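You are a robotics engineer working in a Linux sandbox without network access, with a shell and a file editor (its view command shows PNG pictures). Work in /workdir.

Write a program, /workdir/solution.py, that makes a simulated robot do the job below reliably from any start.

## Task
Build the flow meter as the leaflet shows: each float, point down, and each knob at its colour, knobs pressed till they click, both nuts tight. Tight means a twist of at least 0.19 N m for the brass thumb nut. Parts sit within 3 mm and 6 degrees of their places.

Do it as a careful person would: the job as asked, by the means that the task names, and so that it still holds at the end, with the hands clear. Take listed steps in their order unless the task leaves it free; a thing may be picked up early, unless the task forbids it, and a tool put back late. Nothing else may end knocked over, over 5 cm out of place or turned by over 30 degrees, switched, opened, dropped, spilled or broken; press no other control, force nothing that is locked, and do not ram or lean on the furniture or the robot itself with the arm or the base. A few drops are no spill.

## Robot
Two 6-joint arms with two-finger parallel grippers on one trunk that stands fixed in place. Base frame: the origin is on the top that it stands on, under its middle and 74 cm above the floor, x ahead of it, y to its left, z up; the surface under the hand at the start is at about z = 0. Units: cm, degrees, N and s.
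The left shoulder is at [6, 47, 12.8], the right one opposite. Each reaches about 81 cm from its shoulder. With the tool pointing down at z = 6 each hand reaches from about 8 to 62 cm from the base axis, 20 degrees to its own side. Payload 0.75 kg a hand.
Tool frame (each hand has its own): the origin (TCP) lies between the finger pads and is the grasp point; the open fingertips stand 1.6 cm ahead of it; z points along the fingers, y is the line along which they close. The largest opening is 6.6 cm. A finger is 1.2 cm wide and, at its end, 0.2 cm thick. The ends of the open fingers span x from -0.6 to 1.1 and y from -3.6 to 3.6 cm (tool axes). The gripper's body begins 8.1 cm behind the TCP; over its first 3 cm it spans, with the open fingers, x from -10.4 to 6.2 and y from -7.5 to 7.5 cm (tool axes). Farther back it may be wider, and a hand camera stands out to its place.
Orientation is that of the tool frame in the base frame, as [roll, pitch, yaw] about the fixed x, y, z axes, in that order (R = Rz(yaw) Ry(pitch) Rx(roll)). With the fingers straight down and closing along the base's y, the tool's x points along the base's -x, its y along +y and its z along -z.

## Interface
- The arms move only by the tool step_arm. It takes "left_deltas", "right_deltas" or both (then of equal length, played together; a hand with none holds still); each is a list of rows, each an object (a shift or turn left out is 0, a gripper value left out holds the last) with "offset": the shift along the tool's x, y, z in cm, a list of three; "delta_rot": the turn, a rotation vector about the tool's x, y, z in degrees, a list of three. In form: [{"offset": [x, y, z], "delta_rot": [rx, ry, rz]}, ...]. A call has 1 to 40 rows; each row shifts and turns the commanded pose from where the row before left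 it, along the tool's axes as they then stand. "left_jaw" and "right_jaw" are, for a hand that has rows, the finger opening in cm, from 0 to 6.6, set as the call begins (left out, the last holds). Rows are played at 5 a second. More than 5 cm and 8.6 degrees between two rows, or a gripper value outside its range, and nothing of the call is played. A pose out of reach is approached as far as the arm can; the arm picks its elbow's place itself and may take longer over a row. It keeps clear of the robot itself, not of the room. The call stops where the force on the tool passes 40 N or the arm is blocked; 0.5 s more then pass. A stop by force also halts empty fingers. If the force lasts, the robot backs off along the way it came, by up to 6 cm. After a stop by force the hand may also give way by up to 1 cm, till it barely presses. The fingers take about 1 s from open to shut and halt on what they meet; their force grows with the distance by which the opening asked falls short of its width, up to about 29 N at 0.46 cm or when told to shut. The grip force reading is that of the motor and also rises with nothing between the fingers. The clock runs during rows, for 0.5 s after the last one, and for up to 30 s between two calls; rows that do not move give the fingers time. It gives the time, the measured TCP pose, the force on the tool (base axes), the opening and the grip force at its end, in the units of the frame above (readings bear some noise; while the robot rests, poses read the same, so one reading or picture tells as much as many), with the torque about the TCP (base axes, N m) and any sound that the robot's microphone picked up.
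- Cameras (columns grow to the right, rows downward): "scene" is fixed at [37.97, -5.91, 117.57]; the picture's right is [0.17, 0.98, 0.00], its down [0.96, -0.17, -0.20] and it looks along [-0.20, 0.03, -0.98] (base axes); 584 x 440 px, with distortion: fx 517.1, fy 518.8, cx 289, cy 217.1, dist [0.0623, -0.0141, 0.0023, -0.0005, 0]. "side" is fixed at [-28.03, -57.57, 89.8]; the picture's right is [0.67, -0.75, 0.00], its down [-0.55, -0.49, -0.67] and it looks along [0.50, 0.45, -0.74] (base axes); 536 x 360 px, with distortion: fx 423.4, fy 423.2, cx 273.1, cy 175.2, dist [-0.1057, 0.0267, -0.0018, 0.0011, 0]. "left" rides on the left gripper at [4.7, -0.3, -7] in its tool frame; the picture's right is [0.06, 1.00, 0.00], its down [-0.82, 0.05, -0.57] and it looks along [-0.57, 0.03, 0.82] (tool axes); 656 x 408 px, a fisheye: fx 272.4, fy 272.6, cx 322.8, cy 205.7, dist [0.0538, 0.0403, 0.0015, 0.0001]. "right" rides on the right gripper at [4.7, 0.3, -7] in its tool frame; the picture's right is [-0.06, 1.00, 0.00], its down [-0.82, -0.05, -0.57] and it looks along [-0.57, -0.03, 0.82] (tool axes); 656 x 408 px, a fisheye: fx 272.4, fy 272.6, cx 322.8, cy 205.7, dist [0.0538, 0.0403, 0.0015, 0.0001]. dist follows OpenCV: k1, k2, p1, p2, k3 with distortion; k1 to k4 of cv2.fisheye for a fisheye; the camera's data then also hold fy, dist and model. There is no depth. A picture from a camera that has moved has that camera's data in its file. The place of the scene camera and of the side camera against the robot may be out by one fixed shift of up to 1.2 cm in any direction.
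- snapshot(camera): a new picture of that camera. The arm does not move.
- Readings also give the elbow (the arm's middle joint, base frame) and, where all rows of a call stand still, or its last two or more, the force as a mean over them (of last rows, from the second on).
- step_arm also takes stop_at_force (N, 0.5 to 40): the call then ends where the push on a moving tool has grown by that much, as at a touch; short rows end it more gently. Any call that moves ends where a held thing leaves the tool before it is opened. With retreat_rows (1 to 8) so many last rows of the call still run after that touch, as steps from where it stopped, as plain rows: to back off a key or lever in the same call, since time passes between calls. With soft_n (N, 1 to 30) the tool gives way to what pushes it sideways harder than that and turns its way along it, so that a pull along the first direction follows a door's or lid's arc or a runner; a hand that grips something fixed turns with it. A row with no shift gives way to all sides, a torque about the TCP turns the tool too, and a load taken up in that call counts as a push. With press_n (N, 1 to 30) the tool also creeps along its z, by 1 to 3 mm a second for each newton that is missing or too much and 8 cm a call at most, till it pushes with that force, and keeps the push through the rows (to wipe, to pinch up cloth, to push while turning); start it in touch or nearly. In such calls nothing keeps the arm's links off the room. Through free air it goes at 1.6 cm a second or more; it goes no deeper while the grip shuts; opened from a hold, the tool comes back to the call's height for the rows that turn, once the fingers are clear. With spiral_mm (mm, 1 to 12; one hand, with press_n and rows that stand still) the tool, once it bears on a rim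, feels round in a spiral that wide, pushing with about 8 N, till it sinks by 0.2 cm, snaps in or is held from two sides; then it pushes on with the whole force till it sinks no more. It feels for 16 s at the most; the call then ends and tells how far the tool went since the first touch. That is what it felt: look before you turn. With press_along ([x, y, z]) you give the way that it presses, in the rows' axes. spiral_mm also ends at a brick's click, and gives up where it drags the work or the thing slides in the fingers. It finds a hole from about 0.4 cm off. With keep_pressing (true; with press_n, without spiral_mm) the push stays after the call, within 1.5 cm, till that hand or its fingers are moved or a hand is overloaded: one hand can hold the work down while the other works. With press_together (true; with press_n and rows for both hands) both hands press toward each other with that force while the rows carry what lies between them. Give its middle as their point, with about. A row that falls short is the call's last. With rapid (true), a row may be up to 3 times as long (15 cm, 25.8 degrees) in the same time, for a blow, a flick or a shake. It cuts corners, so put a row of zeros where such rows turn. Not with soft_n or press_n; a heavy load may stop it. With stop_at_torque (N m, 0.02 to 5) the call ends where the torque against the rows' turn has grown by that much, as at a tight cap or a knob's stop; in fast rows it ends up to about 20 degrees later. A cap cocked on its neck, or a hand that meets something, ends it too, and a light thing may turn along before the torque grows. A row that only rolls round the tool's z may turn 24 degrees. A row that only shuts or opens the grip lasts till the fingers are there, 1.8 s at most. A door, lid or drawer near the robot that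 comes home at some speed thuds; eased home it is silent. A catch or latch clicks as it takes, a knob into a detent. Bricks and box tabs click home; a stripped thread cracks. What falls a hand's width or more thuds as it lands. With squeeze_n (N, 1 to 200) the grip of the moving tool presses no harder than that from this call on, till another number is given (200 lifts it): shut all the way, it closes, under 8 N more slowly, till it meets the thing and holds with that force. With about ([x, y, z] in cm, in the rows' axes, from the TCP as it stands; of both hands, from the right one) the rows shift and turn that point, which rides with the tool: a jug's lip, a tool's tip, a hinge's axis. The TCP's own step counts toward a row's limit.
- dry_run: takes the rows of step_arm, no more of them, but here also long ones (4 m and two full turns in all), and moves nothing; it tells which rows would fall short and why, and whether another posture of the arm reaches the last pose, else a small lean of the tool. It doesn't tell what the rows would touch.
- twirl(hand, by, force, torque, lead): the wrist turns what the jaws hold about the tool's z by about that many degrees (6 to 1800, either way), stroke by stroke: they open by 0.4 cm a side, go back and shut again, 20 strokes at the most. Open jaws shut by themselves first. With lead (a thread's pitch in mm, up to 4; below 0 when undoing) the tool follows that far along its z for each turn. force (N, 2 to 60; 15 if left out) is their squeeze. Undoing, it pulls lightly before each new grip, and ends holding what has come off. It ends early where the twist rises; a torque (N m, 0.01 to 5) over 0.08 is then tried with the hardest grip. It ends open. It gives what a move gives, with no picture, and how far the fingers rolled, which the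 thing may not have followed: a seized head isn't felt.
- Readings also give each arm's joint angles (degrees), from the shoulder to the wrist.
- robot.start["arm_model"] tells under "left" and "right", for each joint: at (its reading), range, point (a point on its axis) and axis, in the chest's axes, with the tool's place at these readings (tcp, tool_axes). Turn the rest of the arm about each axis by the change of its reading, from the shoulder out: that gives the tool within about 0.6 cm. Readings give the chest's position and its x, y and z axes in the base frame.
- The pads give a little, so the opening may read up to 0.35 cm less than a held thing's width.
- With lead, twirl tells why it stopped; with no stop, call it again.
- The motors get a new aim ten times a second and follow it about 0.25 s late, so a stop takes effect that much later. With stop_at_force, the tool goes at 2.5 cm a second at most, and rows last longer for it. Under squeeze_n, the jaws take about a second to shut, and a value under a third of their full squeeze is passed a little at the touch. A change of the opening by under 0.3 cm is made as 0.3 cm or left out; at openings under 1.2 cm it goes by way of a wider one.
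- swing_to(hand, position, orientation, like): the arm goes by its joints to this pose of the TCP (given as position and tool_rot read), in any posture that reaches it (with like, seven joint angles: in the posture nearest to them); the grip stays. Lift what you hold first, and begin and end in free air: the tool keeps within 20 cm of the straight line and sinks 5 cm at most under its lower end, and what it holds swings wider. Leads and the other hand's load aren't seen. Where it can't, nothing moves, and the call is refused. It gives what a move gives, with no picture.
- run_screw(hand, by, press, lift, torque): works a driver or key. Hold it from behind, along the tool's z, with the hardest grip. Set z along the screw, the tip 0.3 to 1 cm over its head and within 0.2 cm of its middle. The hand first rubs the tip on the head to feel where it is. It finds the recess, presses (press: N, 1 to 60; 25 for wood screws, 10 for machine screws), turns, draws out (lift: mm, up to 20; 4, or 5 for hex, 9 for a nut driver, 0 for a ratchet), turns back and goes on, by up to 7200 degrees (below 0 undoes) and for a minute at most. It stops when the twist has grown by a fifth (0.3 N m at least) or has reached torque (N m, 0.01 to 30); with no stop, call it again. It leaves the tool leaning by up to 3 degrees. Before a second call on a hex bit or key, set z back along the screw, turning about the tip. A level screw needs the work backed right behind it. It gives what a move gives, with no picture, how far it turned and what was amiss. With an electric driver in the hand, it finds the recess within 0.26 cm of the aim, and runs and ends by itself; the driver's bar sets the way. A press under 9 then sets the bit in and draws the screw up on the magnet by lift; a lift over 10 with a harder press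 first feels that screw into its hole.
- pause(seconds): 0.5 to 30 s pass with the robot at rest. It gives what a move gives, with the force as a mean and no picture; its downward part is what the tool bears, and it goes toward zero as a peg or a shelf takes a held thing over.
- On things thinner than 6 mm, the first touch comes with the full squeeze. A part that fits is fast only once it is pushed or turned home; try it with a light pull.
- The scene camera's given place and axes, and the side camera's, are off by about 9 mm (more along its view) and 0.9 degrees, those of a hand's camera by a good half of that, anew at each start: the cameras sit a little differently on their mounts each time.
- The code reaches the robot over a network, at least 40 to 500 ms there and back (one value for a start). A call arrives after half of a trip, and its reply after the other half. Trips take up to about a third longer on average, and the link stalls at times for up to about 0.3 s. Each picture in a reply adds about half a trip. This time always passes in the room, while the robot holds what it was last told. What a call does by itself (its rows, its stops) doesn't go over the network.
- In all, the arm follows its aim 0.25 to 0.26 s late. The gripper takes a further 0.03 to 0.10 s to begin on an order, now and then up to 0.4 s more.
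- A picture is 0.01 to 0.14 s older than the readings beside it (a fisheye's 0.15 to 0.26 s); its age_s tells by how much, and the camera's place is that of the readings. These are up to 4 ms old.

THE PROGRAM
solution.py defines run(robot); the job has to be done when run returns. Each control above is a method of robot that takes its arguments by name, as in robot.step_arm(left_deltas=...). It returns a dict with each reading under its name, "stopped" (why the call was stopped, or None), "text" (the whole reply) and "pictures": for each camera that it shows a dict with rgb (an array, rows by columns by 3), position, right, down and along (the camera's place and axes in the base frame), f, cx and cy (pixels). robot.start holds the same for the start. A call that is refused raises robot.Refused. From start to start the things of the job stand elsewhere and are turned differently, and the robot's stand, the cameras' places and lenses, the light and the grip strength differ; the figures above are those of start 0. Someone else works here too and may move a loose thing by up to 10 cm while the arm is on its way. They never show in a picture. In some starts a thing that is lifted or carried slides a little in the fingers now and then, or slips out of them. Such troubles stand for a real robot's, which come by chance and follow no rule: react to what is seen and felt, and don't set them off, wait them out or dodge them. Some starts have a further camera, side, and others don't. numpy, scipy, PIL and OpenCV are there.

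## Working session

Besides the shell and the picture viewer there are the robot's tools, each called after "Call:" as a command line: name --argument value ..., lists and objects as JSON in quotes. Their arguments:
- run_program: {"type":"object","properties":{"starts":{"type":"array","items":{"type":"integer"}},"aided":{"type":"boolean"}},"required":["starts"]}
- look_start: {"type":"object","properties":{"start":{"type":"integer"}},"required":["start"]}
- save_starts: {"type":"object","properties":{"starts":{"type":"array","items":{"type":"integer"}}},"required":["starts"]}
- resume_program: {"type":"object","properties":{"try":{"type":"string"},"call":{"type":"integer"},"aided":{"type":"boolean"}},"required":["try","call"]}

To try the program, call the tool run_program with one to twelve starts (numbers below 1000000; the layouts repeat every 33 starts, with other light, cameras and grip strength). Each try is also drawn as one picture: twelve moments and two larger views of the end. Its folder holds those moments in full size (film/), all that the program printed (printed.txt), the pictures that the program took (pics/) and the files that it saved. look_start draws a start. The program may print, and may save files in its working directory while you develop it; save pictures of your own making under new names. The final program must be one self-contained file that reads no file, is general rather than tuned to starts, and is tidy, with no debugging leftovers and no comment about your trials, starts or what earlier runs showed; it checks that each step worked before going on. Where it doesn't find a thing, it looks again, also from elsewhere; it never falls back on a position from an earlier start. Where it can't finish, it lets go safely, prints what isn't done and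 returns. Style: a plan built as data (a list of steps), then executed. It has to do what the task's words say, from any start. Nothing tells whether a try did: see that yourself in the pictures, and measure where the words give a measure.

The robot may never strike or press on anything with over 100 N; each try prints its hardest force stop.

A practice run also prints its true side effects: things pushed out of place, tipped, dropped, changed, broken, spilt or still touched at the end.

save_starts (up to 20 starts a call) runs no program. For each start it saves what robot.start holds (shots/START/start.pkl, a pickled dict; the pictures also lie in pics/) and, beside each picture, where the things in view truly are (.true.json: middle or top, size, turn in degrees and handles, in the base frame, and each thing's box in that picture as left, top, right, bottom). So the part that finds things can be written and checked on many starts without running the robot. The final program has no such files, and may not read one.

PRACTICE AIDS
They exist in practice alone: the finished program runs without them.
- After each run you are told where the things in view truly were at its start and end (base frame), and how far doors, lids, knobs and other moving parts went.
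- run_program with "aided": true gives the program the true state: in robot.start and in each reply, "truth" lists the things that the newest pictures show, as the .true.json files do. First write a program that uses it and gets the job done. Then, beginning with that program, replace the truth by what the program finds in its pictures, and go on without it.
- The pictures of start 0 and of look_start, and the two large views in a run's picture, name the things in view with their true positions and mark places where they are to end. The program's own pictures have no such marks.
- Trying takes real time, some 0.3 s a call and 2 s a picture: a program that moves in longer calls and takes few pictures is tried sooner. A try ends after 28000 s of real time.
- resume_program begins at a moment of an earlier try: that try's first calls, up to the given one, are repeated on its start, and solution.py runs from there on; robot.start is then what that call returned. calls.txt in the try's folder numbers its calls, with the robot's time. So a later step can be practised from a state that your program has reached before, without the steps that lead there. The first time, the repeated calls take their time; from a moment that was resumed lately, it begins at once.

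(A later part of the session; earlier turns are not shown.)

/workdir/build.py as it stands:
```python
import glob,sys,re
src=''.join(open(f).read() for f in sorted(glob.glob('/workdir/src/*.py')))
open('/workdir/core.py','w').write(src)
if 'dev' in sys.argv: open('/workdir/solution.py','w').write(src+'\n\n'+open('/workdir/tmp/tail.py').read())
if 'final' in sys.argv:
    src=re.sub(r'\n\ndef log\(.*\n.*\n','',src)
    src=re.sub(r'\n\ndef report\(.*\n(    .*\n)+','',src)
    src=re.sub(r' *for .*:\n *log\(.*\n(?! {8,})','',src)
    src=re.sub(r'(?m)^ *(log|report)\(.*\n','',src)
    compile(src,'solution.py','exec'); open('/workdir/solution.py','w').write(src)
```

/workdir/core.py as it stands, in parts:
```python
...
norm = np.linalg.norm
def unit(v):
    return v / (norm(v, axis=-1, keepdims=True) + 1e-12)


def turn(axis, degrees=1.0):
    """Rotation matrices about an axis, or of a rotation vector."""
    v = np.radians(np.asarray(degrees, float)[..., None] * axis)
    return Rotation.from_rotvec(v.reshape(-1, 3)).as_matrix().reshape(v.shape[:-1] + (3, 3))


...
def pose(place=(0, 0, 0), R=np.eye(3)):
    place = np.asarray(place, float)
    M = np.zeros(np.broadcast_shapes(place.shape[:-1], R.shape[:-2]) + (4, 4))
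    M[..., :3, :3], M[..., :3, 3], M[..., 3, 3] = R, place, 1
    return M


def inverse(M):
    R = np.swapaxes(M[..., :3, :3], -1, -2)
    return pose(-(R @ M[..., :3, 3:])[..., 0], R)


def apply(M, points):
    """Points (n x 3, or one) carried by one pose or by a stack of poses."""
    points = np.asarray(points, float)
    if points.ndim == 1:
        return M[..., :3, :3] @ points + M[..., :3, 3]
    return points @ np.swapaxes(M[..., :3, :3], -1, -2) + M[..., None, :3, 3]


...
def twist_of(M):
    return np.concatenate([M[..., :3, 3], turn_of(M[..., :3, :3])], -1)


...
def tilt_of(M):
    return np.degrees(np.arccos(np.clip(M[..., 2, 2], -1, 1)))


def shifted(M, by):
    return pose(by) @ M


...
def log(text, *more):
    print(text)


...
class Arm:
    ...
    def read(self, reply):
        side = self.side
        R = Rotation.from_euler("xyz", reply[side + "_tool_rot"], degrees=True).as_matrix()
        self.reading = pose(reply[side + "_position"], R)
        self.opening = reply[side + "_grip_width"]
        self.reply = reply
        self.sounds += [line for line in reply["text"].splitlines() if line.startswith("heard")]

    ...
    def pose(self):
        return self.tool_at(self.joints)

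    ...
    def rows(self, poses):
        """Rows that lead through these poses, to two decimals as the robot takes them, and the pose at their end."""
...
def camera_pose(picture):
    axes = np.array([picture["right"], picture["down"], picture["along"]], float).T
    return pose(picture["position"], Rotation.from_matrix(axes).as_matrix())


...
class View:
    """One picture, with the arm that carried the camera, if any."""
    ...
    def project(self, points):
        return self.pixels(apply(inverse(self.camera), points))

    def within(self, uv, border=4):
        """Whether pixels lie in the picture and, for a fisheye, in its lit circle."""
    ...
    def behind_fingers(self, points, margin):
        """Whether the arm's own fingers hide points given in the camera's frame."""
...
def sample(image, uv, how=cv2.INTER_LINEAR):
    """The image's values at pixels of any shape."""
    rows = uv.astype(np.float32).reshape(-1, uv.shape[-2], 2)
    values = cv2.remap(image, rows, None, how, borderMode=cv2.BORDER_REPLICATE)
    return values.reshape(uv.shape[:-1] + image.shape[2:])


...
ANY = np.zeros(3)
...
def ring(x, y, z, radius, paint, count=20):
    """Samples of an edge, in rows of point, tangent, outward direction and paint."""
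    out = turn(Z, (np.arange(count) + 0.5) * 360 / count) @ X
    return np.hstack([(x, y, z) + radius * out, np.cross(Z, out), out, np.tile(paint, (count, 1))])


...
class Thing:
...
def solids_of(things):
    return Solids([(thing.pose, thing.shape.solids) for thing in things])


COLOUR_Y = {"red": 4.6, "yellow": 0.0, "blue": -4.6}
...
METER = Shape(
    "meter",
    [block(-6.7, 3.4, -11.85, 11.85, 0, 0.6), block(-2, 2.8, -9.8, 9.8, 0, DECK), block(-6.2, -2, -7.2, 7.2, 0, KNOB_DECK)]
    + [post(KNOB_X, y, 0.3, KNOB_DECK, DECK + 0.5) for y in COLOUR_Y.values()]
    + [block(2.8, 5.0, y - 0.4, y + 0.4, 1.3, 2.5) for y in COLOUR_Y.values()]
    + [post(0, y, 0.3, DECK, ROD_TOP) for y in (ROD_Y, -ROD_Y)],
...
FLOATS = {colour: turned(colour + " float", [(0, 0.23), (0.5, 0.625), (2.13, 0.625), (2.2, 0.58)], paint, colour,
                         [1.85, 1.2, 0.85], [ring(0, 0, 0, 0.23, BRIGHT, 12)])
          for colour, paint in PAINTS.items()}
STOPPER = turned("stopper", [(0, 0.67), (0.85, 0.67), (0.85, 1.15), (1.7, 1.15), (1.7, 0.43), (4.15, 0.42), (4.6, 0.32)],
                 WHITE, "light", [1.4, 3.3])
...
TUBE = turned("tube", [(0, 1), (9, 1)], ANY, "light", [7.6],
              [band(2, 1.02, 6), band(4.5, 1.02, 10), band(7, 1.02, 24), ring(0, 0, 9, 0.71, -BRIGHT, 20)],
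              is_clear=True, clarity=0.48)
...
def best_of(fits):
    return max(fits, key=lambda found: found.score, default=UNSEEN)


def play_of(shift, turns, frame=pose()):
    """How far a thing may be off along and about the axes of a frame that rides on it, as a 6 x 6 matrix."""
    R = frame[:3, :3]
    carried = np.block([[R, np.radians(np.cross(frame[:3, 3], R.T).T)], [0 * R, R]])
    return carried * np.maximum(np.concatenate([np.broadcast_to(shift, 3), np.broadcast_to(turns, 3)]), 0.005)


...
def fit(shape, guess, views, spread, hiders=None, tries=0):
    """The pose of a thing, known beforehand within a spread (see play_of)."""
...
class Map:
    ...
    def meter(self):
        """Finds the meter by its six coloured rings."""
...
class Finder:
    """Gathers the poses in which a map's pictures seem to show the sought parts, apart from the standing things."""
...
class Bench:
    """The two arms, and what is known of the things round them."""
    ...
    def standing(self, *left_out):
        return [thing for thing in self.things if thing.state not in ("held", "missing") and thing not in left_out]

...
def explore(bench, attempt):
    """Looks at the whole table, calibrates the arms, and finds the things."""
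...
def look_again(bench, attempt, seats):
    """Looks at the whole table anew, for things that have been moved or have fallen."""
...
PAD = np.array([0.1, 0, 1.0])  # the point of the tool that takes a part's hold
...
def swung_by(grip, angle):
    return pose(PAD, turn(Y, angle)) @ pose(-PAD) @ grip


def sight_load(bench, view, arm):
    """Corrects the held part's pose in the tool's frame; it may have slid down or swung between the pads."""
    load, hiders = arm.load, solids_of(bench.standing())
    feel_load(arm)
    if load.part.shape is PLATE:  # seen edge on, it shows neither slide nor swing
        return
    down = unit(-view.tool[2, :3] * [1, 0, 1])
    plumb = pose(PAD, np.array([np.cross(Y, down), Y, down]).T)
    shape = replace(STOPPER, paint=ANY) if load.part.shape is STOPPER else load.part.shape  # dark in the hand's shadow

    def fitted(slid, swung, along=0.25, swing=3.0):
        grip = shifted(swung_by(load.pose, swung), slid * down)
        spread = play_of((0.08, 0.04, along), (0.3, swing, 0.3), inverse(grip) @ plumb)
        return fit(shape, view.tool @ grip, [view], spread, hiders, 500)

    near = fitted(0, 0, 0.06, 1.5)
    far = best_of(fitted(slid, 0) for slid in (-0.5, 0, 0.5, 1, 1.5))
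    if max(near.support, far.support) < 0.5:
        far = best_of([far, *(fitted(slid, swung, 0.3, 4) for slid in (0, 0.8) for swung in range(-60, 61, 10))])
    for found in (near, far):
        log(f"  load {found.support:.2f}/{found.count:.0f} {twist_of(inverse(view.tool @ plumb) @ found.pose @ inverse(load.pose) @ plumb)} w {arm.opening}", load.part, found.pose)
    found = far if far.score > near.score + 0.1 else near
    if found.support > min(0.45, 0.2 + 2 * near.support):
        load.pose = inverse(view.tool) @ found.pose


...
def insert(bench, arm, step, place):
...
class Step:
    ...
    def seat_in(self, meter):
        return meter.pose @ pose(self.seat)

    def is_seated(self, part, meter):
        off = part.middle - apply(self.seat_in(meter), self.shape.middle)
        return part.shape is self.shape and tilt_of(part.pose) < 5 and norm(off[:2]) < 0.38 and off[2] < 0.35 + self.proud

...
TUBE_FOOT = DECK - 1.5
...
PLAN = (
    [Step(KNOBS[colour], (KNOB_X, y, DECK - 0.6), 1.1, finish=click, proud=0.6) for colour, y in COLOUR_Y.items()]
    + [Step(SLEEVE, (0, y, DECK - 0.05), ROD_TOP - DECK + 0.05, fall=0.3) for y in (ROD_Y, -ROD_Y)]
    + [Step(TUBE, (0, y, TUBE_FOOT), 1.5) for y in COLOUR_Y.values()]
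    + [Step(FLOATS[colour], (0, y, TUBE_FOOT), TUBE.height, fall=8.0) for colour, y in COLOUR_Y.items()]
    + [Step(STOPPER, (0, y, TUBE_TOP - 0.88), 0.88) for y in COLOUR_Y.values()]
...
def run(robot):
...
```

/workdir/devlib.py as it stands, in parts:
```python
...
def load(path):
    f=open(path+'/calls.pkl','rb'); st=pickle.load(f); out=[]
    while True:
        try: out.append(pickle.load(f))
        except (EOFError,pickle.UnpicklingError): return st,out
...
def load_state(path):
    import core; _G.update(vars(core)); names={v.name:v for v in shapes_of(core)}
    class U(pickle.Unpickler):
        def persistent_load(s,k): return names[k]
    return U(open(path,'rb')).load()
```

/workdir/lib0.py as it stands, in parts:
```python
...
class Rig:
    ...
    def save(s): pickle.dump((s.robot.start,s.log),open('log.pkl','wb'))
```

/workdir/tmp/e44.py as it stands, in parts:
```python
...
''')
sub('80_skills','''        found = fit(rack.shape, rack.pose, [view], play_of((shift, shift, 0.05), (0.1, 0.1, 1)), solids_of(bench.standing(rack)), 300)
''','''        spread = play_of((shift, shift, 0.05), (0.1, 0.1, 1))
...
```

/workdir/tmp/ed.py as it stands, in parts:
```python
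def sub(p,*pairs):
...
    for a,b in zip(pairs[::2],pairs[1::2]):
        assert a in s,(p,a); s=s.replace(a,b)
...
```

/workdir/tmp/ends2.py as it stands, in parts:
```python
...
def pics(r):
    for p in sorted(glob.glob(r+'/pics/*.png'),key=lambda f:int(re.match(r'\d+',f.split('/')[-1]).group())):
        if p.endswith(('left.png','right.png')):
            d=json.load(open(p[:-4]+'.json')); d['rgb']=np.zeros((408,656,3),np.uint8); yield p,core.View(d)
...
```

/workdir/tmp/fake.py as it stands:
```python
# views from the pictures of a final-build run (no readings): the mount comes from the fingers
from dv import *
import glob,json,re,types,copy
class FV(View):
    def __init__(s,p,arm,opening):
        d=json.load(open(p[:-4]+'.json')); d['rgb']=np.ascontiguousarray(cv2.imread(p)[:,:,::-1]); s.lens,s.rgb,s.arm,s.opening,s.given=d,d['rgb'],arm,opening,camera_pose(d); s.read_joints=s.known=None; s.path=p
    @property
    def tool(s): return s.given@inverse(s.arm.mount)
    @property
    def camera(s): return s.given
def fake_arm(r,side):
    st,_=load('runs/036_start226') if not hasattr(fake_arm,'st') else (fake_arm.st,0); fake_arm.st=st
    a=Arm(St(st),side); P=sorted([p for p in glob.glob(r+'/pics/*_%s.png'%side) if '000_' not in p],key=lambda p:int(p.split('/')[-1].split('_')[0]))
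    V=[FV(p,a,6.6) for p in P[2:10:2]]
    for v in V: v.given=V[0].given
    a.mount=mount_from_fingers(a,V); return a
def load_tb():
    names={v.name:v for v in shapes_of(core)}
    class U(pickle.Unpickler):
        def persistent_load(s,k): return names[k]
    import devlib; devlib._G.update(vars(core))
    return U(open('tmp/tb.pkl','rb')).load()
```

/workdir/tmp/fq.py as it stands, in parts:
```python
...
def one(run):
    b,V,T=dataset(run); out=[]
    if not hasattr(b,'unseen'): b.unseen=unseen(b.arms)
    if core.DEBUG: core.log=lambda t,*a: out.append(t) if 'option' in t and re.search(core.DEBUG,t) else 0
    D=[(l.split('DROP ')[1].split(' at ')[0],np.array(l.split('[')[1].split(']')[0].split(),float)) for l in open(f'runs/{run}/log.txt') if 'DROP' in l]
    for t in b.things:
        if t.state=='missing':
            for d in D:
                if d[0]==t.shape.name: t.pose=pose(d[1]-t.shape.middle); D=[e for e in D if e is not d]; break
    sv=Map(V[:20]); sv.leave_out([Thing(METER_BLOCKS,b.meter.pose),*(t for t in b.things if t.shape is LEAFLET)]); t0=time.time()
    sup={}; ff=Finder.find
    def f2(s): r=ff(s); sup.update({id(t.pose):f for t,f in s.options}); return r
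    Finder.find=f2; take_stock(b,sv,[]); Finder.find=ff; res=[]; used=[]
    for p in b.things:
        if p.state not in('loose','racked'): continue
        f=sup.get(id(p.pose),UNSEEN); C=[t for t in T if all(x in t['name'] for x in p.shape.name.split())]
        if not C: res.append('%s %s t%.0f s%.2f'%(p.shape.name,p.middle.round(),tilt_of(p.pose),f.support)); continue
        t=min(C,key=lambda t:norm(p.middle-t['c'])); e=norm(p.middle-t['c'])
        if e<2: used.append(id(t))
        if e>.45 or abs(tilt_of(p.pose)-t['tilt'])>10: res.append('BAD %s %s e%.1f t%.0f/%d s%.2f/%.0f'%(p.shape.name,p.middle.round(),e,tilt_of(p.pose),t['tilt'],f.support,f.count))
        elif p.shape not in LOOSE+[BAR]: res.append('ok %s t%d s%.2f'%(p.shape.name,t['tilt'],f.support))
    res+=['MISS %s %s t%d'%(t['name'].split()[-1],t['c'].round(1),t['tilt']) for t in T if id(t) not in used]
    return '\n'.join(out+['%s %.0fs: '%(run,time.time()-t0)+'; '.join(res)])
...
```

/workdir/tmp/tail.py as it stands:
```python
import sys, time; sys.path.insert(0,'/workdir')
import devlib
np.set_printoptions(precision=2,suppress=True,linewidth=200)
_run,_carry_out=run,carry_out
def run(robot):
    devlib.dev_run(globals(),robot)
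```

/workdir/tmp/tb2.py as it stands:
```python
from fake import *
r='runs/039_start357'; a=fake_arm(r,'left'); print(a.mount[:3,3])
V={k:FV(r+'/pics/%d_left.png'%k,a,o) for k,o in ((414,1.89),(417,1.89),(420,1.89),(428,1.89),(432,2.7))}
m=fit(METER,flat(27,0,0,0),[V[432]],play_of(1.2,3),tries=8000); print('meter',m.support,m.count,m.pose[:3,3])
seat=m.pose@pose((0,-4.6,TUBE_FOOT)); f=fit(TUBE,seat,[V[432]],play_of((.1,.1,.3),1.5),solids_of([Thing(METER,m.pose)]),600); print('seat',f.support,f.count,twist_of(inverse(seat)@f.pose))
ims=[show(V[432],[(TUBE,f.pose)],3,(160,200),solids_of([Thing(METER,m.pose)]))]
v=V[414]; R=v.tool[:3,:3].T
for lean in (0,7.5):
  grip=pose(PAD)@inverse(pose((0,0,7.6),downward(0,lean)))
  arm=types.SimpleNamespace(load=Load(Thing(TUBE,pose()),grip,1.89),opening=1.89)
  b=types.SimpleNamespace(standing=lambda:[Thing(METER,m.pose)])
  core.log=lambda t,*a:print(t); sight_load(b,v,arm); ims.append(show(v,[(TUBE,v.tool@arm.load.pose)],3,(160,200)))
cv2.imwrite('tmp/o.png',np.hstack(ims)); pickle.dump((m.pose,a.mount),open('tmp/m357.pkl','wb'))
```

View /workdir/tmp/o.png

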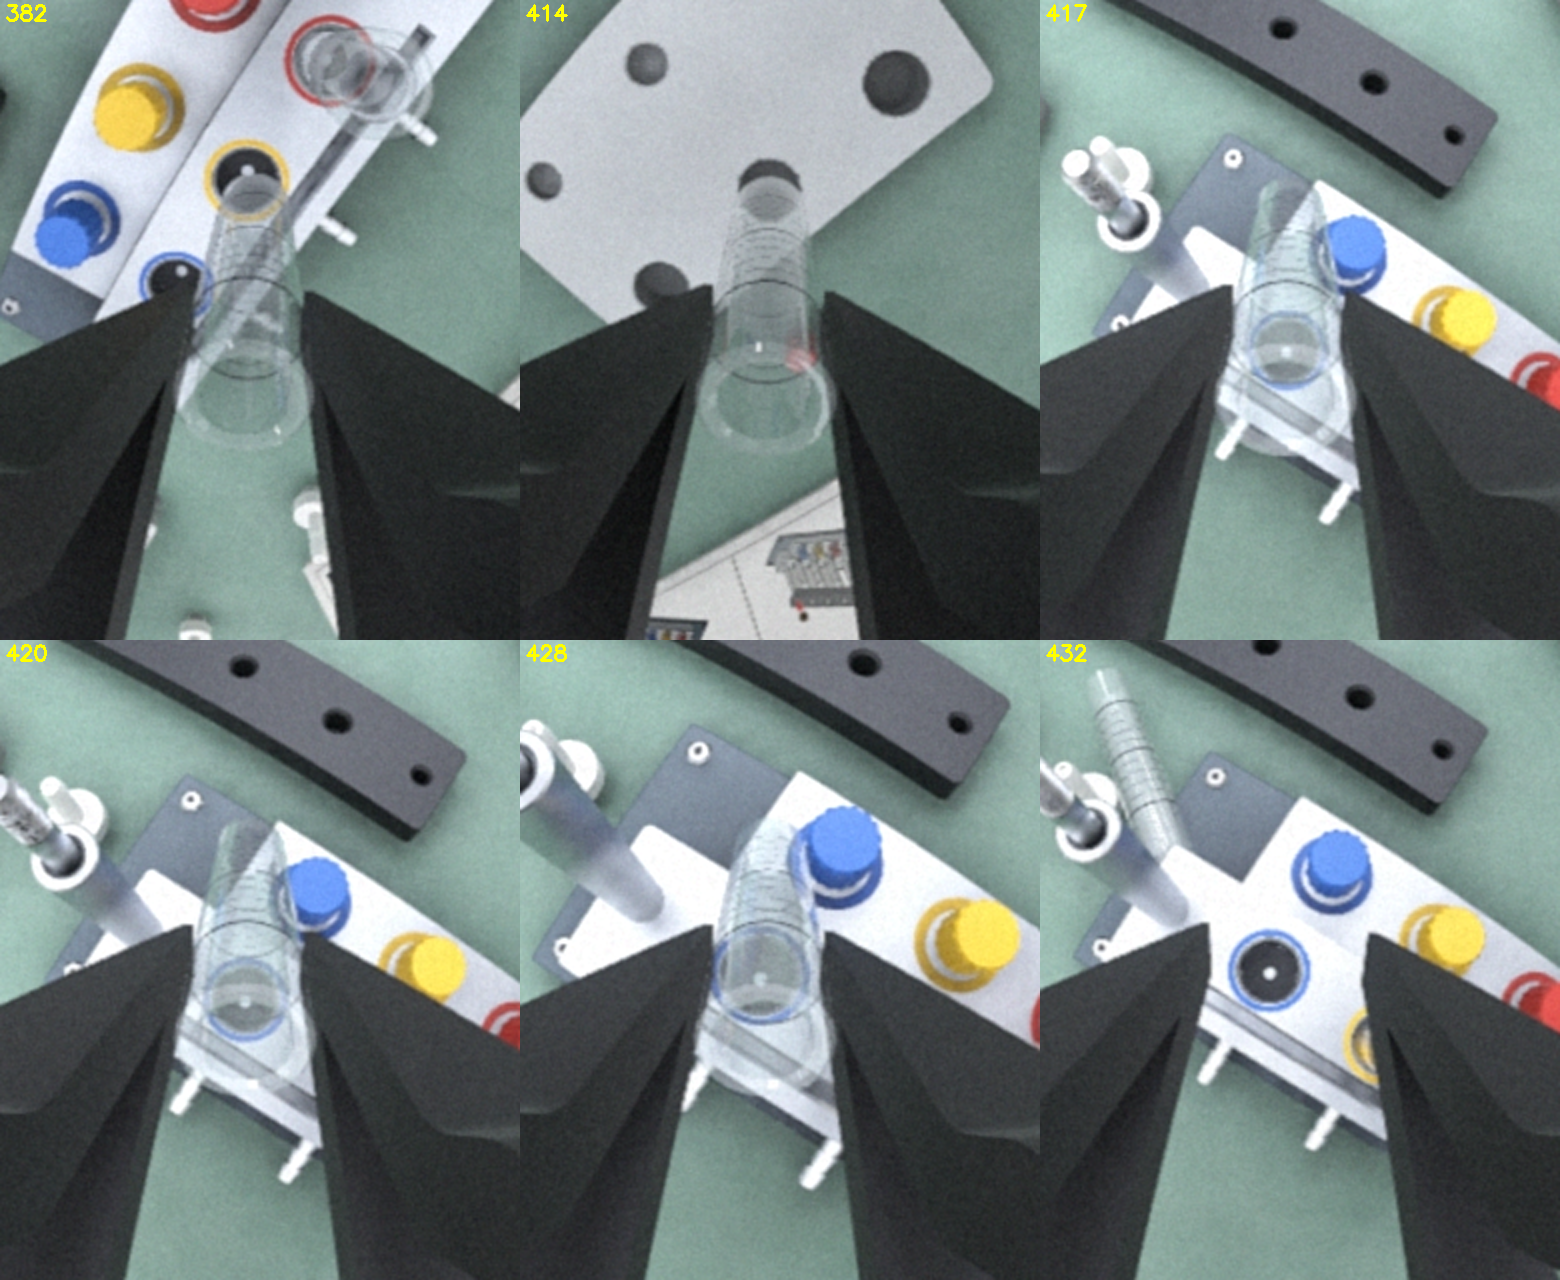

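```bash
cd /workdir && python3 tmp/tb2.py
```

```text
[ 4.92 -0.04 -6.75]
meter 0.6856474547276343 117.93136221315311 [26.93  0.14  0.36]
seat 0.31536188639921053 41.62776900469579 [ 0.07  0.12 -0.62 -0.92  1.86 -0.  ]
  load 0.36/58 [-0.14 -0.01 -0.05  0.23  0.02 -0.  ] w 1.89
  load 0.40/63 [-0.03 -0.03 -0.26  0.27 -0.48  0.02] w 1.89
  load 0.31/50 [-0.14 -0.03 -0.01  0.12 -3.35 -0.02] w 1.89
  load 0.47/78 [ -0.11   0.01   0.45   0.01 -32.45   0.01] w 1.89
```

View /workdir/tmp/o.png

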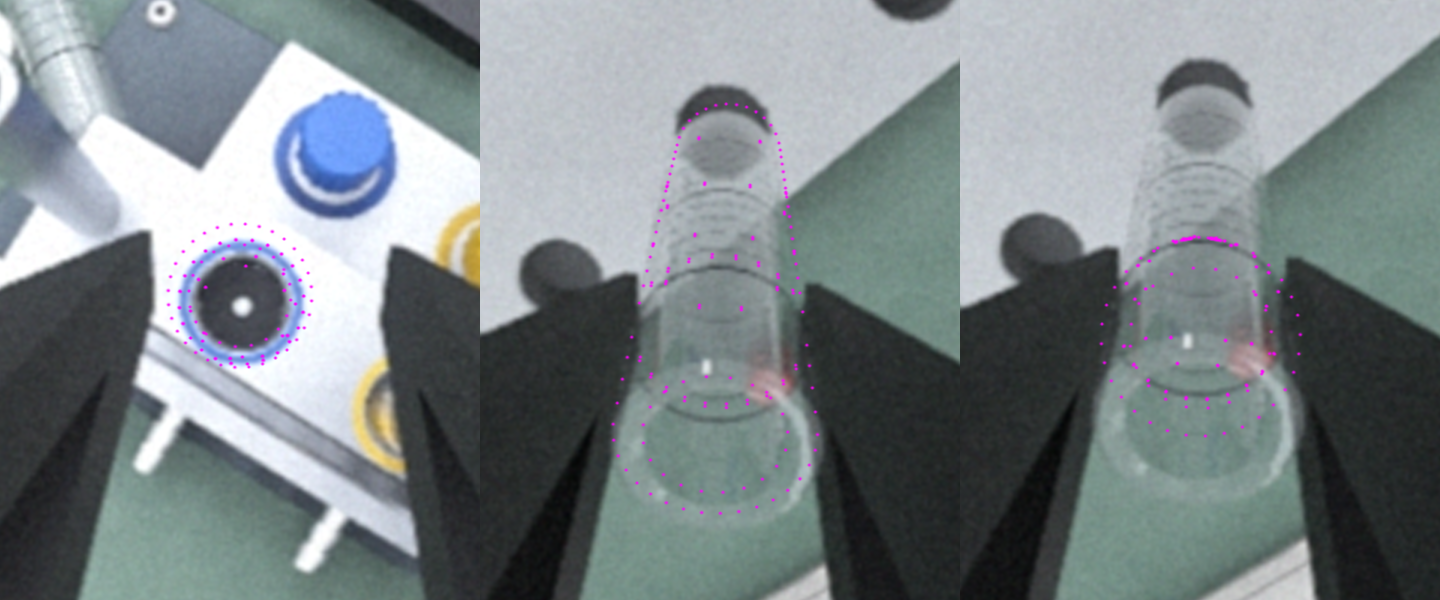

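```bash
cd /workdir; cat > tmp/tb3.py <<'E'
from fake import *
D=load_tb(); rows=[]; t=time.time()
for v,m,things in D:
    if v.step>7: continue
    holding=v.opening<2.3 and v.step>=5
    for j,y in enumerate(COLOUR_Y.values()):
        k=5+j
        if v.step==k and not v.last and v.opening<3: continue
        there=v.step>k or (v.step==k and v.last)
        if holding and not there: continue
        seat=m@pose((0,y,TUBE_FOOT)); e=apply(inverse(seat),v.camera[:3,3])
        if norm(e-9*Z)>19 or norm(e[:2])>9: continue
        uv=v.project(apply(seat,[(0,0,1.5),(0,0,9)]))
        if not v.within(uv,15).all(): continue
        hid=solids_of([th for th in things if th.shape is not TUBE and th.state not in('held','missing')])
        f=fit(TUBE,seat,[v],play_of((.1,.1,.3),1.5),hid,600)
        if not f.count: continue
        ang=np.degrees(np.arctan2(norm(e[:2]),e[2]-4.5)); tw=twist_of(inverse(seat)@f.pose)
        ok=PLAN[k].is_seated(Thing(TUBE,f.pose),Thing(METER,m))
        def lum(r,z): 
            P=apply(seat,ring(0,0,z,r,ANY,24)[:,:3]); vis=~v.behind_fingers(apply(inverse(v.camera),P),.05)
            return np.median(sample(v.blurred,v.project(P)[None])[0].mean(1)[vis]) if vis.sum()>12 else np.nan
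        rows.append((there,v.step==k and v.last,ang,f.support,f.count,ok,tw[2],lum(.7,1.5)/lum(1.7,1.5),v.call,int(v.run[:3]),int(v.run.split('start')[1]),j))
R=np.array(rows,float); np.save('tmp/tb3.npy',R); print(len(R),time.time()-t)
for lo,hi in ((0,6),(6,10),(10,14),(14,20),(20,30),(30,60)):
    for nm,sel in (('empty',R[:,0]==0),('tube',R[:,0]==1),('tube/check',R[:,1]==1)):
        s=R[sel&(R[:,2]>=lo)&(R[:,2]<hi)]
        if len(s): print(lo,hi,nm,len(s),'support',np.percentile(s[:,3],[0,5,50,95,100]).round(2),'accepted',((s[:,3]>.3)&(s[:,5]>0)&(s[:,4]>6)).mean().round(2),'lum',np.nanpercentile(s[:,7],[0,5,50,95,100]).round(2))
E
python3 tmp/tb3.py 2>&1 | grep -v Warn
```

```text
757 36.32521986961365
0 6 tube 9 support [0.38 0.38 0.45 0.57 0.57] accepted 0.89 lum [0.58 0.58 0.6  0.65 0.67]
6 10 empty 13 support [0.25 0.25 0.29 0.46 0.59] accepted 0.38 lum [0.2  0.21 0.27 0.29 0.3 ]
6 10 tube 46 support [0.41 0.43 0.47 0.52 0.53] accepted 1.0 lum [0.59 0.61 0.7  0.84 0.86]
10 14 empty 10 support [0.23 0.23 0.29 0.41 0.43] accepted 0.2 lum [0.22 0.22 0.23 0.25 0.25]
10 14 tube 121 support [0.39 0.42 0.47 0.51 0.53] accepted 1.0 lum [0.61 0.65 0.75 0.86 0.93]
14 20 empty 6 support [0.19 0.2  0.23 0.29 0.29] accepted 0.0 lum [0.23 0.23 0.24 0.3  0.31]
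14 20 tube 82 support [0.37 0.41 0.48 0.54 0.58] accepted 1.0 lum [0.51 0.55 0.63 0.75 0.83]
14 20 tube/check 68 support [0.37 0.41 0.47 0.54 0.58] accepted 1.0 lum [0.51 0.55 0.62 0.7  0.75]
20 30 empty 67 support [0.07 0.12 0.19 0.38 0.79] accepted 0.19 lum [0.15 0.17 0.2  0.24 0.31]
20 30 tube 25 support [0.43 0.44 0.5  0.56 0.58] accepted 1.0 lum [0.48 0.5  0.58 0.65 0.67]
20 30 tube/check 25 support [0.43 0.44 0.5  0.56 0.58] accepted 1.0 lum [0.48 0.5  0.58 0.65 0.67]
30 60 empty 376 support [0.09 0.13 0.23 0.43 0.77] accepted 0.14 lum [0.12 0.15 0.17 0.34 1.03]
30 60 tube 2 support [0.57 0.57 0.61 0.65 0.66] accepted 1.0 lum [0.47 0.47 0.47 0.47 0.47]
30 60 tube/check 2 support [0.57 0.57 0.61 0.65 0.66] accepted 1.0 lum [0.47 0.47 0.47 0.47 0.47]
```

```bash
cd /workdir && cat src/52_finder.py; cat > tmp/tb4.py <<'E'
from fake import *
D=load_tb(); rows=[]; t=time.time()
# views of the step itself taken before the part is put (it is held, so skip) are not used; use views of earlier steps
for v,m,things in D:
    for k,step in enumerate(PLAN[:14]):
        if step.shape is TUBE: continue
        there=v.step==k and v.last
        if not there and not (k-3<=v.step<k): continue
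        if step.shape is STOPPER and v.step<8 or step.shape in FLOATS.values() and v.step<k-2: continue
        seat=m@pose(step.seat); c=apply(seat,step.shape.middle)
        if norm(c-v.camera[:3,3])>23 or not v.within(v.project(c),30): continue
        hid=solids_of([th for th in things if th.shape is not TUBE and th.state not in('held','missing')])
        f=fit(step.shape,seat,[v],play_of((.1,.1,.3),1.5),hid,600)
        if f.count<=6: continue
        rows.append((k,there,f.support,f.count,step.is_seated(Thing(step.shape,f.pose),Thing(METER,m)),v.call,int(v.run[:3]),int(v.run.split('start')[1])))
R=np.array(rows,float); print(len(R),time.time()-t)
for nm,lo,hi in (('knob',0,3),('sleeve',3,5),('float',8,11),('stopper',11,14)):
    for th in (0,1):
        s=R[(R[:,0]>=lo)&(R[:,0]<hi)&(R[:,1]==th)]
        if len(s):
            acc=(s[:,2]>.42)&(s[:,4]>0); print(nm,'there' if th else 'empty',len(s),np.percentile(s[:,2],[0,5,50,95,100]).round(2),'accepted',acc.mean().round(3), s[acc][:4,[0,2,3,5,6,7]].round(2).tolist() if not th else '')
E
python3 tmp/tb4.py 2>&1 | grep -v Warn; for r in runs/03[3-6]_*; do awk '/STEP /{k=$4} / seat /{print k,$4}' $r/log.txt; done | python3 -c "
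import sys,collections,numpy as np
D=collections.defaultdict(list)
for l in sys.stdin:
    k,s=l.split(); k=int(k); D['knob' if k<3 else 'sleeve' if k<5 else 'tube' if k<8 else 'float' if k<11 else 'stopper' if k<14 else 'plate' if k==14 else 'bar' if k==15 else 'nut'].append(float(s.split('/')[0]))
for k,v in D.items(): print(k,len(v),np.percentile(v,[0,2,5,10,25,50]).round(2))"
```

```text
# ---------------------------------------------------------------- finding the parts

SURE = 0.68  # the support from which a find is not doubted


def resting_play(shape, where, shift, turns):
    """How far a part that rests on something may be off: along the table, and about the vertical."""
    upright = abs(where[2, 2]) > 0.99
    rocking = 0.3 if upright else turns / 2
    yawing = 0 if shape.is_round and upright else turns
    return play_of((shift, shift, 0.06), (rocking, rocking, yawing), pose(shape.middle, where[:3, :3].T))


def best_fit(shape, guesses, views, hiders, shift, turns=12):
    """The best fit of a resting part, begun from the most promising of these poses."""
    promise = []
    for guess in guesses:
        sights = sights_of(shape, guess, views, hiders)
        if sights:
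            poses, scores = likely_poses(sights, guess, resting_play(shape, guess, shift, turns), 250)
            promise.append((scores[0], poses[0]))
    return best_of(fit(shape, where, views, resting_play(shape, where, shift / 2, turns / 2), hiders)
                   for _, where in sorted(promise, key=lambda pair: -pair[0])[:1 + len(guesses) // 8])


def floor_at(spot, solids):
    """The spot, moved to the top on which a part would rest there."""
    heights = np.arange(0.05, 4, 0.1)
    return spot * [1, 1, 0] + 0.1 * Z * np.sum(solids.distance(spot * [1, 1, 0] + heights[:, None] * Z, 1.0) < 0)


class Finder:
    """Gathers the poses in which a map's pictures seem to show the sought parts, apart from the standing things."""

    def __init__(self, survey, sought, standing, seats):
        self.survey, self.sought, self.hiders = survey, sought, solids_of(standing)
        self.known = [thing for thing in standing if thing.state != "fixed"]
        self.nooks = seats + [(shape, rack.pose @ where) for rack in standing if rack.shape in RACKED
                              for shape, where in RACKED[rack.shape] + HOLES[rack.shape]]
        self.options, self.spots = [], {}
        tints = [part.shape.tint for part in sought]
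        for tint in sorted(set(tints), key=lambda tint: tint == "light"):
            if tint == "light":
                survey.leave_out([rack for rack in standing if rack.shape in RACKED])
            self.spots[tint] = [floor_at(spot, self.hiders) for spot in survey.blobs(tint, 4 + tints.count(tint))]

    def consider(self, shape, guesses, shift):
        views = nearest_views(self.survey.views, apply(guesses[0], shape.middle), 3)
        found = best_fit(shape, guesses, views, self.hiders, shift)
        sunk = (apply(guesses[0], shape.middle) - apply(found.pose, shape.middle)) * Z if len(guesses) == 1 else 0 * Z
        thing = Thing(shape, shifted(found.pose, sunk), "loose")
        if any(other.shape is shape and not are_apart(thing, other) for other in self.known):
            return
        found = replace(found, support=found.support / shape.clarity)
        if found.support > 0.55 and (shape.is_clear or self.survey.tint_inside(shape, found.pose, views, self.hiders) > 0.35):
            self.options.append((thing, found))

    def chosen(self, least=0.0):
        """The best of the options that have this much support: one for each part, and one for each spot."""
        things, wanted = [], [part.shape for part in self.sought]
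        for thing, found in sorted(self.options, key=lambda option: -option[1].score * (6 + max(option[1].pose[2, 2], 0))):
            if found.support > least and thing.shape in wanted and all(are_apart(thing, other) for other in things):
                things.append(thing)
                wanted.remove(thing.shape)
        return things

    def try_upright(self, shape):
        for where in (where for kind, where in self.nooks if kind is shape):
            self.consider(shape, [where], 0.1)
        for spot in self.spots[shape.tint] if shape in LOOSE else ():
            self.consider(shape, [pose(spot)], 0.45)

    def try_fallen(self, shape):
        sure = self.chosen(SURE)
        for spot in self.spots[shape.tint] if shape in LOOSE else ():
            if all(norm((thing.middle - spot)[:2]) > 1.2 for thing in sure):
                self.consider(shape, [flat(*spot, yaw) @ rest for rest in shape.lying for yaw in range(0, 360, 30)], 0.6)
        for where in self.survey.ridges(shape) if shape.is_reversible else ():
            self.consider(shape, [where], 0.6)

    def try_beneath(self, shape):
        """Looks round where a part was last known, for one that stands where its tint does not give it away."""
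        for part in self.sought:
            if part.shape is shape and shape.is_round and shape.tint == "light" and part.pose[:2, 3].any():
                for x, y in zip(*grid(*[np.arange(-3, 4, 1.2)] * 2)):
                    self.consider(shape, [pose(floor_at(part.middle + (x, y, 0), self.hiders))], 0.4)

    def find(self):
        for attempt in (self.try_upright, self.try_fallen, self.try_beneath):
            lacking = Counter(part.shape for part in self.sought) - Counter(thing.shape for thing in self.chosen(SURE))
            for shape in lacking:
                attempt(shape)
        return self.chosen()


def are_apart(a, b):
    return min(solids_of([b]).distance(a.middle, 9.0), solids_of([a]).distance(b.middle, 9.0)) > 0.3
1069 60.854403257369995
knob empty 57 [0.13 0.14 0.25 0.33 0.44] accepted 0.035 [[2.0, 0.44, 8.82, 160.0, 33.0, 84.0], [1.0, 0.42, 9.33, 123.0, 36.0, 204.0]]
sleeve empty 234 [0.13 0.21 0.36 0.78 0.99] accepted 0.184 [[3.0, 0.45, 19.43, 125.0, 33.0, 69.0], [4.0, 0.94, 7.52, 231.0, 33.0, 69.0], [3.0, 0.43, 18.7, 126.0, 33.0, 74.0], [3.0, 0.44, 20.96, 142.0, 33.0, 74.0]]
sleeve there 64 [0.63 0.67 0.81 0.87 0.88] accepted 1.0 
float empty 93 [0.18 0.19 0.31 0.48 0.58] accepted 0.065 [[9.0, 0.45, 9.52, 370.0, 35.0, 174.0], [9.0, 0.48, 10.54, 383.0, 35.0, 174.0], [8.0, 0.49, 9.8, 429.0, 35.0, 187.0], [8.0, 0.52, 10.82, 448.0, 35.0, 187.0]]
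float there 99 [0.42 0.51 0.64 0.84 0.91] accepted 0.99 
stopper empty 522 [0.11 0.15 0.23 0.33 0.68] accepted 0.004 [[12.0, 0.68, 8.11, 578.0, 35.0, 188.0], [12.0, 0.53, 8.51, 486.0, 36.0, 221.0]]
knob 141 [0.43 0.67 0.7  0.72 0.76 0.79]
sleeve 92 [0.54 0.62 0.63 0.67 0.75 0.8 ]
tube 146 [0.3  0.38 0.4  0.41 0.44 0.48]
float 134 [0.   0.31 0.45 0.5  0.58 0.67]
stopper 128 [0.42 0.5  0.57 0.6  0.67 0.78]
plate 53 [0.29 0.31 0.36 0.47 0.63 0.76]
bar 49 [0.61 0.62 0.63 0.67 0.7  0.71]
nut 82 [0.67 0.69 0.71 0.74 0.78 0.81]
```

```bash
cd /workdir && cat tmp/ed.py; cat > tmp/tb5.py <<'E'
# in-hand tube views of nominal runs: margins of swung hypotheses
from fake import *
rows=[]
for r in sorted(glob.glob('runs/03[356]_*'))[int(sys.argv[1])::2]:
    if 'TROUBLE tube' in open(r+'/log.txt').read(): continue
    S={}
    for p in glob.glob(r+'/state_*.pkl'):
        try: b,k,n=load_state(p); S[k]=(b,n)
        except Exception as e: continue
    if 8 not in S: continue
    st,calls=load(r); b=S[8][0]; A={a.side:a for a in b.arms}; cnt=0
    for i,(n,kw,rep) in enumerate(calls[:S[8][1]]):
        if isinstance(rep,str): continue
        if n=='snapshot' and i>S[5][1] and 1.7<A[kw['camera']].opening<2.1:
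            cnt+=1
            if cnt%3==0: continue
            c=kw['camera']; v=View(rep['pictures'][c],A[c]); step=max(k for k in S if S[k][1]<=i); hiders=solids_of([t for t in S[step][0].standing() if t.shape is not TUBE])
            down=unit(-v.tool[2,:3]*[1,0,1]); plumb=pose(PAD,np.array([np.cross(Y,down),Y,down]).T); g=plumb@pose(R=turn(Y,180))@pose(-7.6*Z)
            def fitted(g,slid,swung,along=.25,swing=3.):
                grip=shifted(swung_by(g,swung),slid*down); return fit(TUBE,v.tool@grip,[v],play_of((.08,.04,along),(.3,swing,.3),inverse(grip)@plumb),hiders,500)
            near=best_of(fitted(g,s,0) for s in(0,.5)); g=inverse(v.tool)@near.pose
            end=lambda f:np.degrees(np.arccos(abs(unit(apply(inverse(f.pose),v.camera[:3,3])-TUBE.middle)[2])))
            for f in (fitted(g,s,w,.3,4) for s in(0,.8) for w in range(-60,61,10)):
                sw=tilt_of(inverse(near.pose)@f.pose)
                if sw>8: rows.append((near.score,near.support,end(near),f.score-near.score,sw,end(f)))
        elif 'left_position' in rep:
            for a in A.values(): a.read(rep)
np.save('tmp/tb5_%s.npy'%sys.argv[1],np.array(rows))
E
(timeout 560 python3 tmp/tb5.py 0 & timeout 560 python3 tmp/tb5.py 1; wait) 2>&1 | tail; python3 -c "
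import numpy as np
R=np.vstack([np.load('/workdir/tmp/tb5_%d.npy'%k) for k in (0,1)]); print(len(R),len(set(R[:,0])),'near end-on angles',np.percentile(R[:,2],[0,5,50,100]).round(0),'near support',np.percentile(R[:,1],[0,5,50]).round(2))
for lo,hi in ((0,4),(4,6),(6,8),(8,10),(10,12),(12,15),(15,20),(20,30),(30,90)):
    s=R[(R[:,5]>=lo)&(R[:,5]<hi)]
    if len(s): print(lo,hi,len(s),'margin',np.percentile(s[:,3],[50,95,99,100]).round(2),'score max',(s[:,0]+s[:,3]).max().round(2),'swing at max',s[s[:,3].argmax(),4].round())
"
```

```text
def sub(p,*pairs):
    s=open('/workdir/src/'+p.removesuffix('.py')+'.py').read()
    for a,b in zip(pairs[::2],pairs[1::2]):
        assert a in s,(p,a); s=s.replace(a,b)
    open('/workdir/src/'+p.removesuffix('.py')+'.py','w').write(s)
def cut(p,a,b,new):
    s=open('/workdir/src/'+p.removesuffix('.py')+'.py').read(); i=s.index(a); j=s.index(b,i) if b else len(s); open('/workdir/src/'+p.removesuffix('.py')+'.py','w').write(s[:i]+new+s[j:])
3869 205 near end-on angles [19. 20. 23. 48.] near support [0.37 0.44 0.54]
0 4 154 margin [-0.27 -0.18 -0.13 -0.1 ] score max 0.31 swing at max 35.0
4 6 737 margin [-0.14 -0.03  0.01  0.1 ] score max 0.47 swing at max 41.0
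6 8 199 margin [-0.19 -0.09 -0.05 -0.03] score max 0.39 swing at max 30.0
8 10 87 margin [-0.22 -0.12 -0.05 -0.05] score max 0.36 swing at max 27.0
10 12 94 margin [-0.24 -0.12 -0.11 -0.06] score max 0.35 swing at max 19.0
12 15 145 margin [-0.21 -0.11 -0.09 -0.07] score max 0.43 swing at max 10.0
15 20 432 margin [-0.23 -0.13 -0.1  -0.03] score max 0.41 swing at max 13.0
20 30 271 margin [-0.25 -0.16 -0.1  -0.02] score max 0.39 swing at max 11.0
30 90 1750 margin [-0.31 -0.2  -0.16 -0.07] score max 0.38 swing at max 8.0
```

```bash
cd /workdir && python3 - <<'E'
import sys; sys.path.insert(0,'tmp')
from ed import *
sub('80_skills','''def sight_load(bench, view, arm):
''','''def is_end_on(view, shape, where):
    """Whether a rod is seen along its axis, where its whole outline would fit any short edge."""
    return shape.is_reversible and abs(unit(apply(inverse(where), view.camera[:3, 3]) - shape.middle)[2]) > 0.975


def sight_load(bench, view, arm):
''','''        far = best_of([far, *(fitted(slid, swung, 0.3, 4) for slid in (0, 0.8) for swung in range(-60, 61, 10))])
''','''        swings = [fitted(slid, swung, 0.3, 4) for slid in (0, 0.8) for swung in range(-60, 61, 10)]
        far = best_of([far, *(found for found in swings if not is_end_on(view, shape, found.pose))])
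''')
E
python3 build.py; cat > tmp/rp.py <<'E'
# offline survey and look_again on the pictures of a final-build run
from fake import *
def replay(r):
    P=sorted([p for p in glob.glob(r+'/pics/*.png') if not p.split('/')[-1].startswith('000')],key=lambda p:int(p.split('/')[-1].split('_')[0]))
    st=pickle.load(open('shots/%s/start.pkl'%r.split('start')[1],'rb')); b=Bench(types.SimpleNamespace(start=st)); b.P=P; b.i=0
    def look(arm,opening=6.6):
        p=P[b.i]; b.i+=1; assert arm.side in p,(p,arm.side); d=json.load(open(p[:-4]+'.json')); d['rgb']=np.ascontiguousarray(cv2.imread(p)[:,:,::-1])
        arm.reading=camera_pose(d)@inverse(arm.given_mount); arm.opening=opening; return View(d,arm)
    b.look=look; b.travel=lambda *a,**k:None; b.park=lambda a:None
    return b
def goto(b,name): b.i=[p.split('/')[-1].split('_')[0] for p in b.P].index(str(name))
E
ls shots | tr '\n' ' '; ls runs/039_start357/pics/*.png | sed 's/.*\///' | sort -n | awk -F'[_.]' '{printf "%s%s ",$1,substr($2,1,1)}' | cut -c600-
```

```text
0 1 10 100 101 102 103 104 105 106 107 108 109 11 110 111 112 113 114 115 116 117 118 119 12 13 14 15 16 17 18 19 2 20 21 22 23 24 25 26 27 28 29 3 30 31 32 4 5 6 7 8 9  600r 607r 610r 614r 618r 627l 630l 634l 637l 640l 644l 647l 650l 653l 656l 661r 664r 668r 672r 675r 678r 681r 684r 687r 690r 694r 699r 703r 708r 711r 714r 717r 720r 723r 734r 737r 741r 744r 754l 757l 761l 764l 767l 770l 773l 776l 779l 782l 788r 791r 794r 797r 800r 803r 806r 809r 812r 815r 820r 824r 828r 831r 834r 847r 851r 855r 859r 868l 871l 875l 878l 881l 884l 887l 890l 893l 896l 902r 905r 908r 911r 914r 917r 920r 923r 926r 929r 934r 938r 943r 947r 950r 962r 965r 969r 972r 982l 985l 989l 992l 995l 998l 1001l 1004l 1007l 1010l 1015r 1018r 1022r 1025r 1029r 1032r 1035r 1038r 1041r 1044r 1049r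 1055r 1059r 1062r 1065r 1078l 1084l 1088l 1091l 1094l 1101l 1105l 1109l 1112l 1115l 1122l 1125l 1128l 1131l 1135l 1138l 1141l 1144l 1147l 1150l 1155r 1158r 1161r 1164r 1167r 1170r 1173r 1176r 1179r 1182r 
```

Call:
save_starts --starts '[357,362,353,363]'

```text
shots/357: start.pkl, pics/000_scene.true.json, pics/000_right.true.json, pics/000_left.true.json, pics/000_side.true.json
shots/362: start.pkl, pics/000_scene.true.json, pics/000_right.true.json, pics/000_left.true.json, pics/000_side.true.json
shots/353: start.pkl, pics/000_scene.true.json, pics/000_right.true.json, pics/000_left.true.json, pics/000_side.true.json
shots/363: start.pkl, pics/000_scene.true.json, pics/000_right.true.json, pics/000_left.true.json, pics/000_side.true.json
```

```bash
cd /workdir && cat > tmp/rp2.py <<'E'
from rp import *
import os
core.log=lambda t,*a:print(t) if 'tube' in t else None
b=replay('runs/039_start357'); t=time.time(); explore(b,0); print(b.meter.pose[:3,3],time.time()-t)
for k,step in enumerate(PLAN[:13]):
    part=next(p for p in b.things if p.shape is step.shape and p.state in('loose','racked')); part.pose=step.seat_in(b.meter); part.state='placed' if k not in(7,) else 'missing'
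    if k==7: T=part
keep=[(p,p.pose,p.state) for p in b.things]
F=core.Finder.find
def find(s):
    o=F(s)
    for th,f in s.options:
        if th.shape is TUBE: print('   option',th.middle,round(tilt_of(th.pose)),'%.2f/%.0f'%(f.support,f.count))
    return o
core.Finder.find=find
for first in (627,754,868,982,1122):
    for p,w,s in keep: p.pose,p.state=w,s
    goto(b,first); look_again(b,1,[(TUBE,PLAN[7].seat_in(b.meter))])
E
python3 tmp/rp2.py
```

```text
[27.07  0.26  0.02] 19.12562584877014
   option [ 22.37 -13.04   1.  ] 82 0.95/210
   option [22.62 30.82  1.  ] 90 0.66/56
stock tube loose [ 22.37 -13.04   1.  ] tilt 82
   option [ 23.76 -14.17   1.  ] 84 0.96/212
   option [25.82 11.2   1.  ] 91 0.65/117
   option [ 25.22 -29.03   1.  ] 90 0.77/65
stock tube loose [ 23.76 -14.17   1.  ] tilt 84
   option [ 23.76 -14.15   1.  ] 83 0.97/215
   option [24.99 11.24  1.  ] 94 0.64/126
   option [ 25.23 -28.15   1.  ] 92 0.69/48
stock tube loose [ 23.76 -14.15   1.  ] tilt 83
   option [ 23.78 -14.15   1.  ] 84 0.89/197
   option [25.09 11.23  1.  ] 86 0.62/109
   option [ 25.46 -30.59   1.  ] 90 0.73/55
stock tube loose [ 23.78 -14.15   1.  ] tilt 84
   option [ 23.87 -14.19   1.  ] 84 0.95/210
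   option [25.09 11.22  1.  ] 87 0.60/106
stock tube loose [ 23.87 -14.19   1.  ] tilt 84
```

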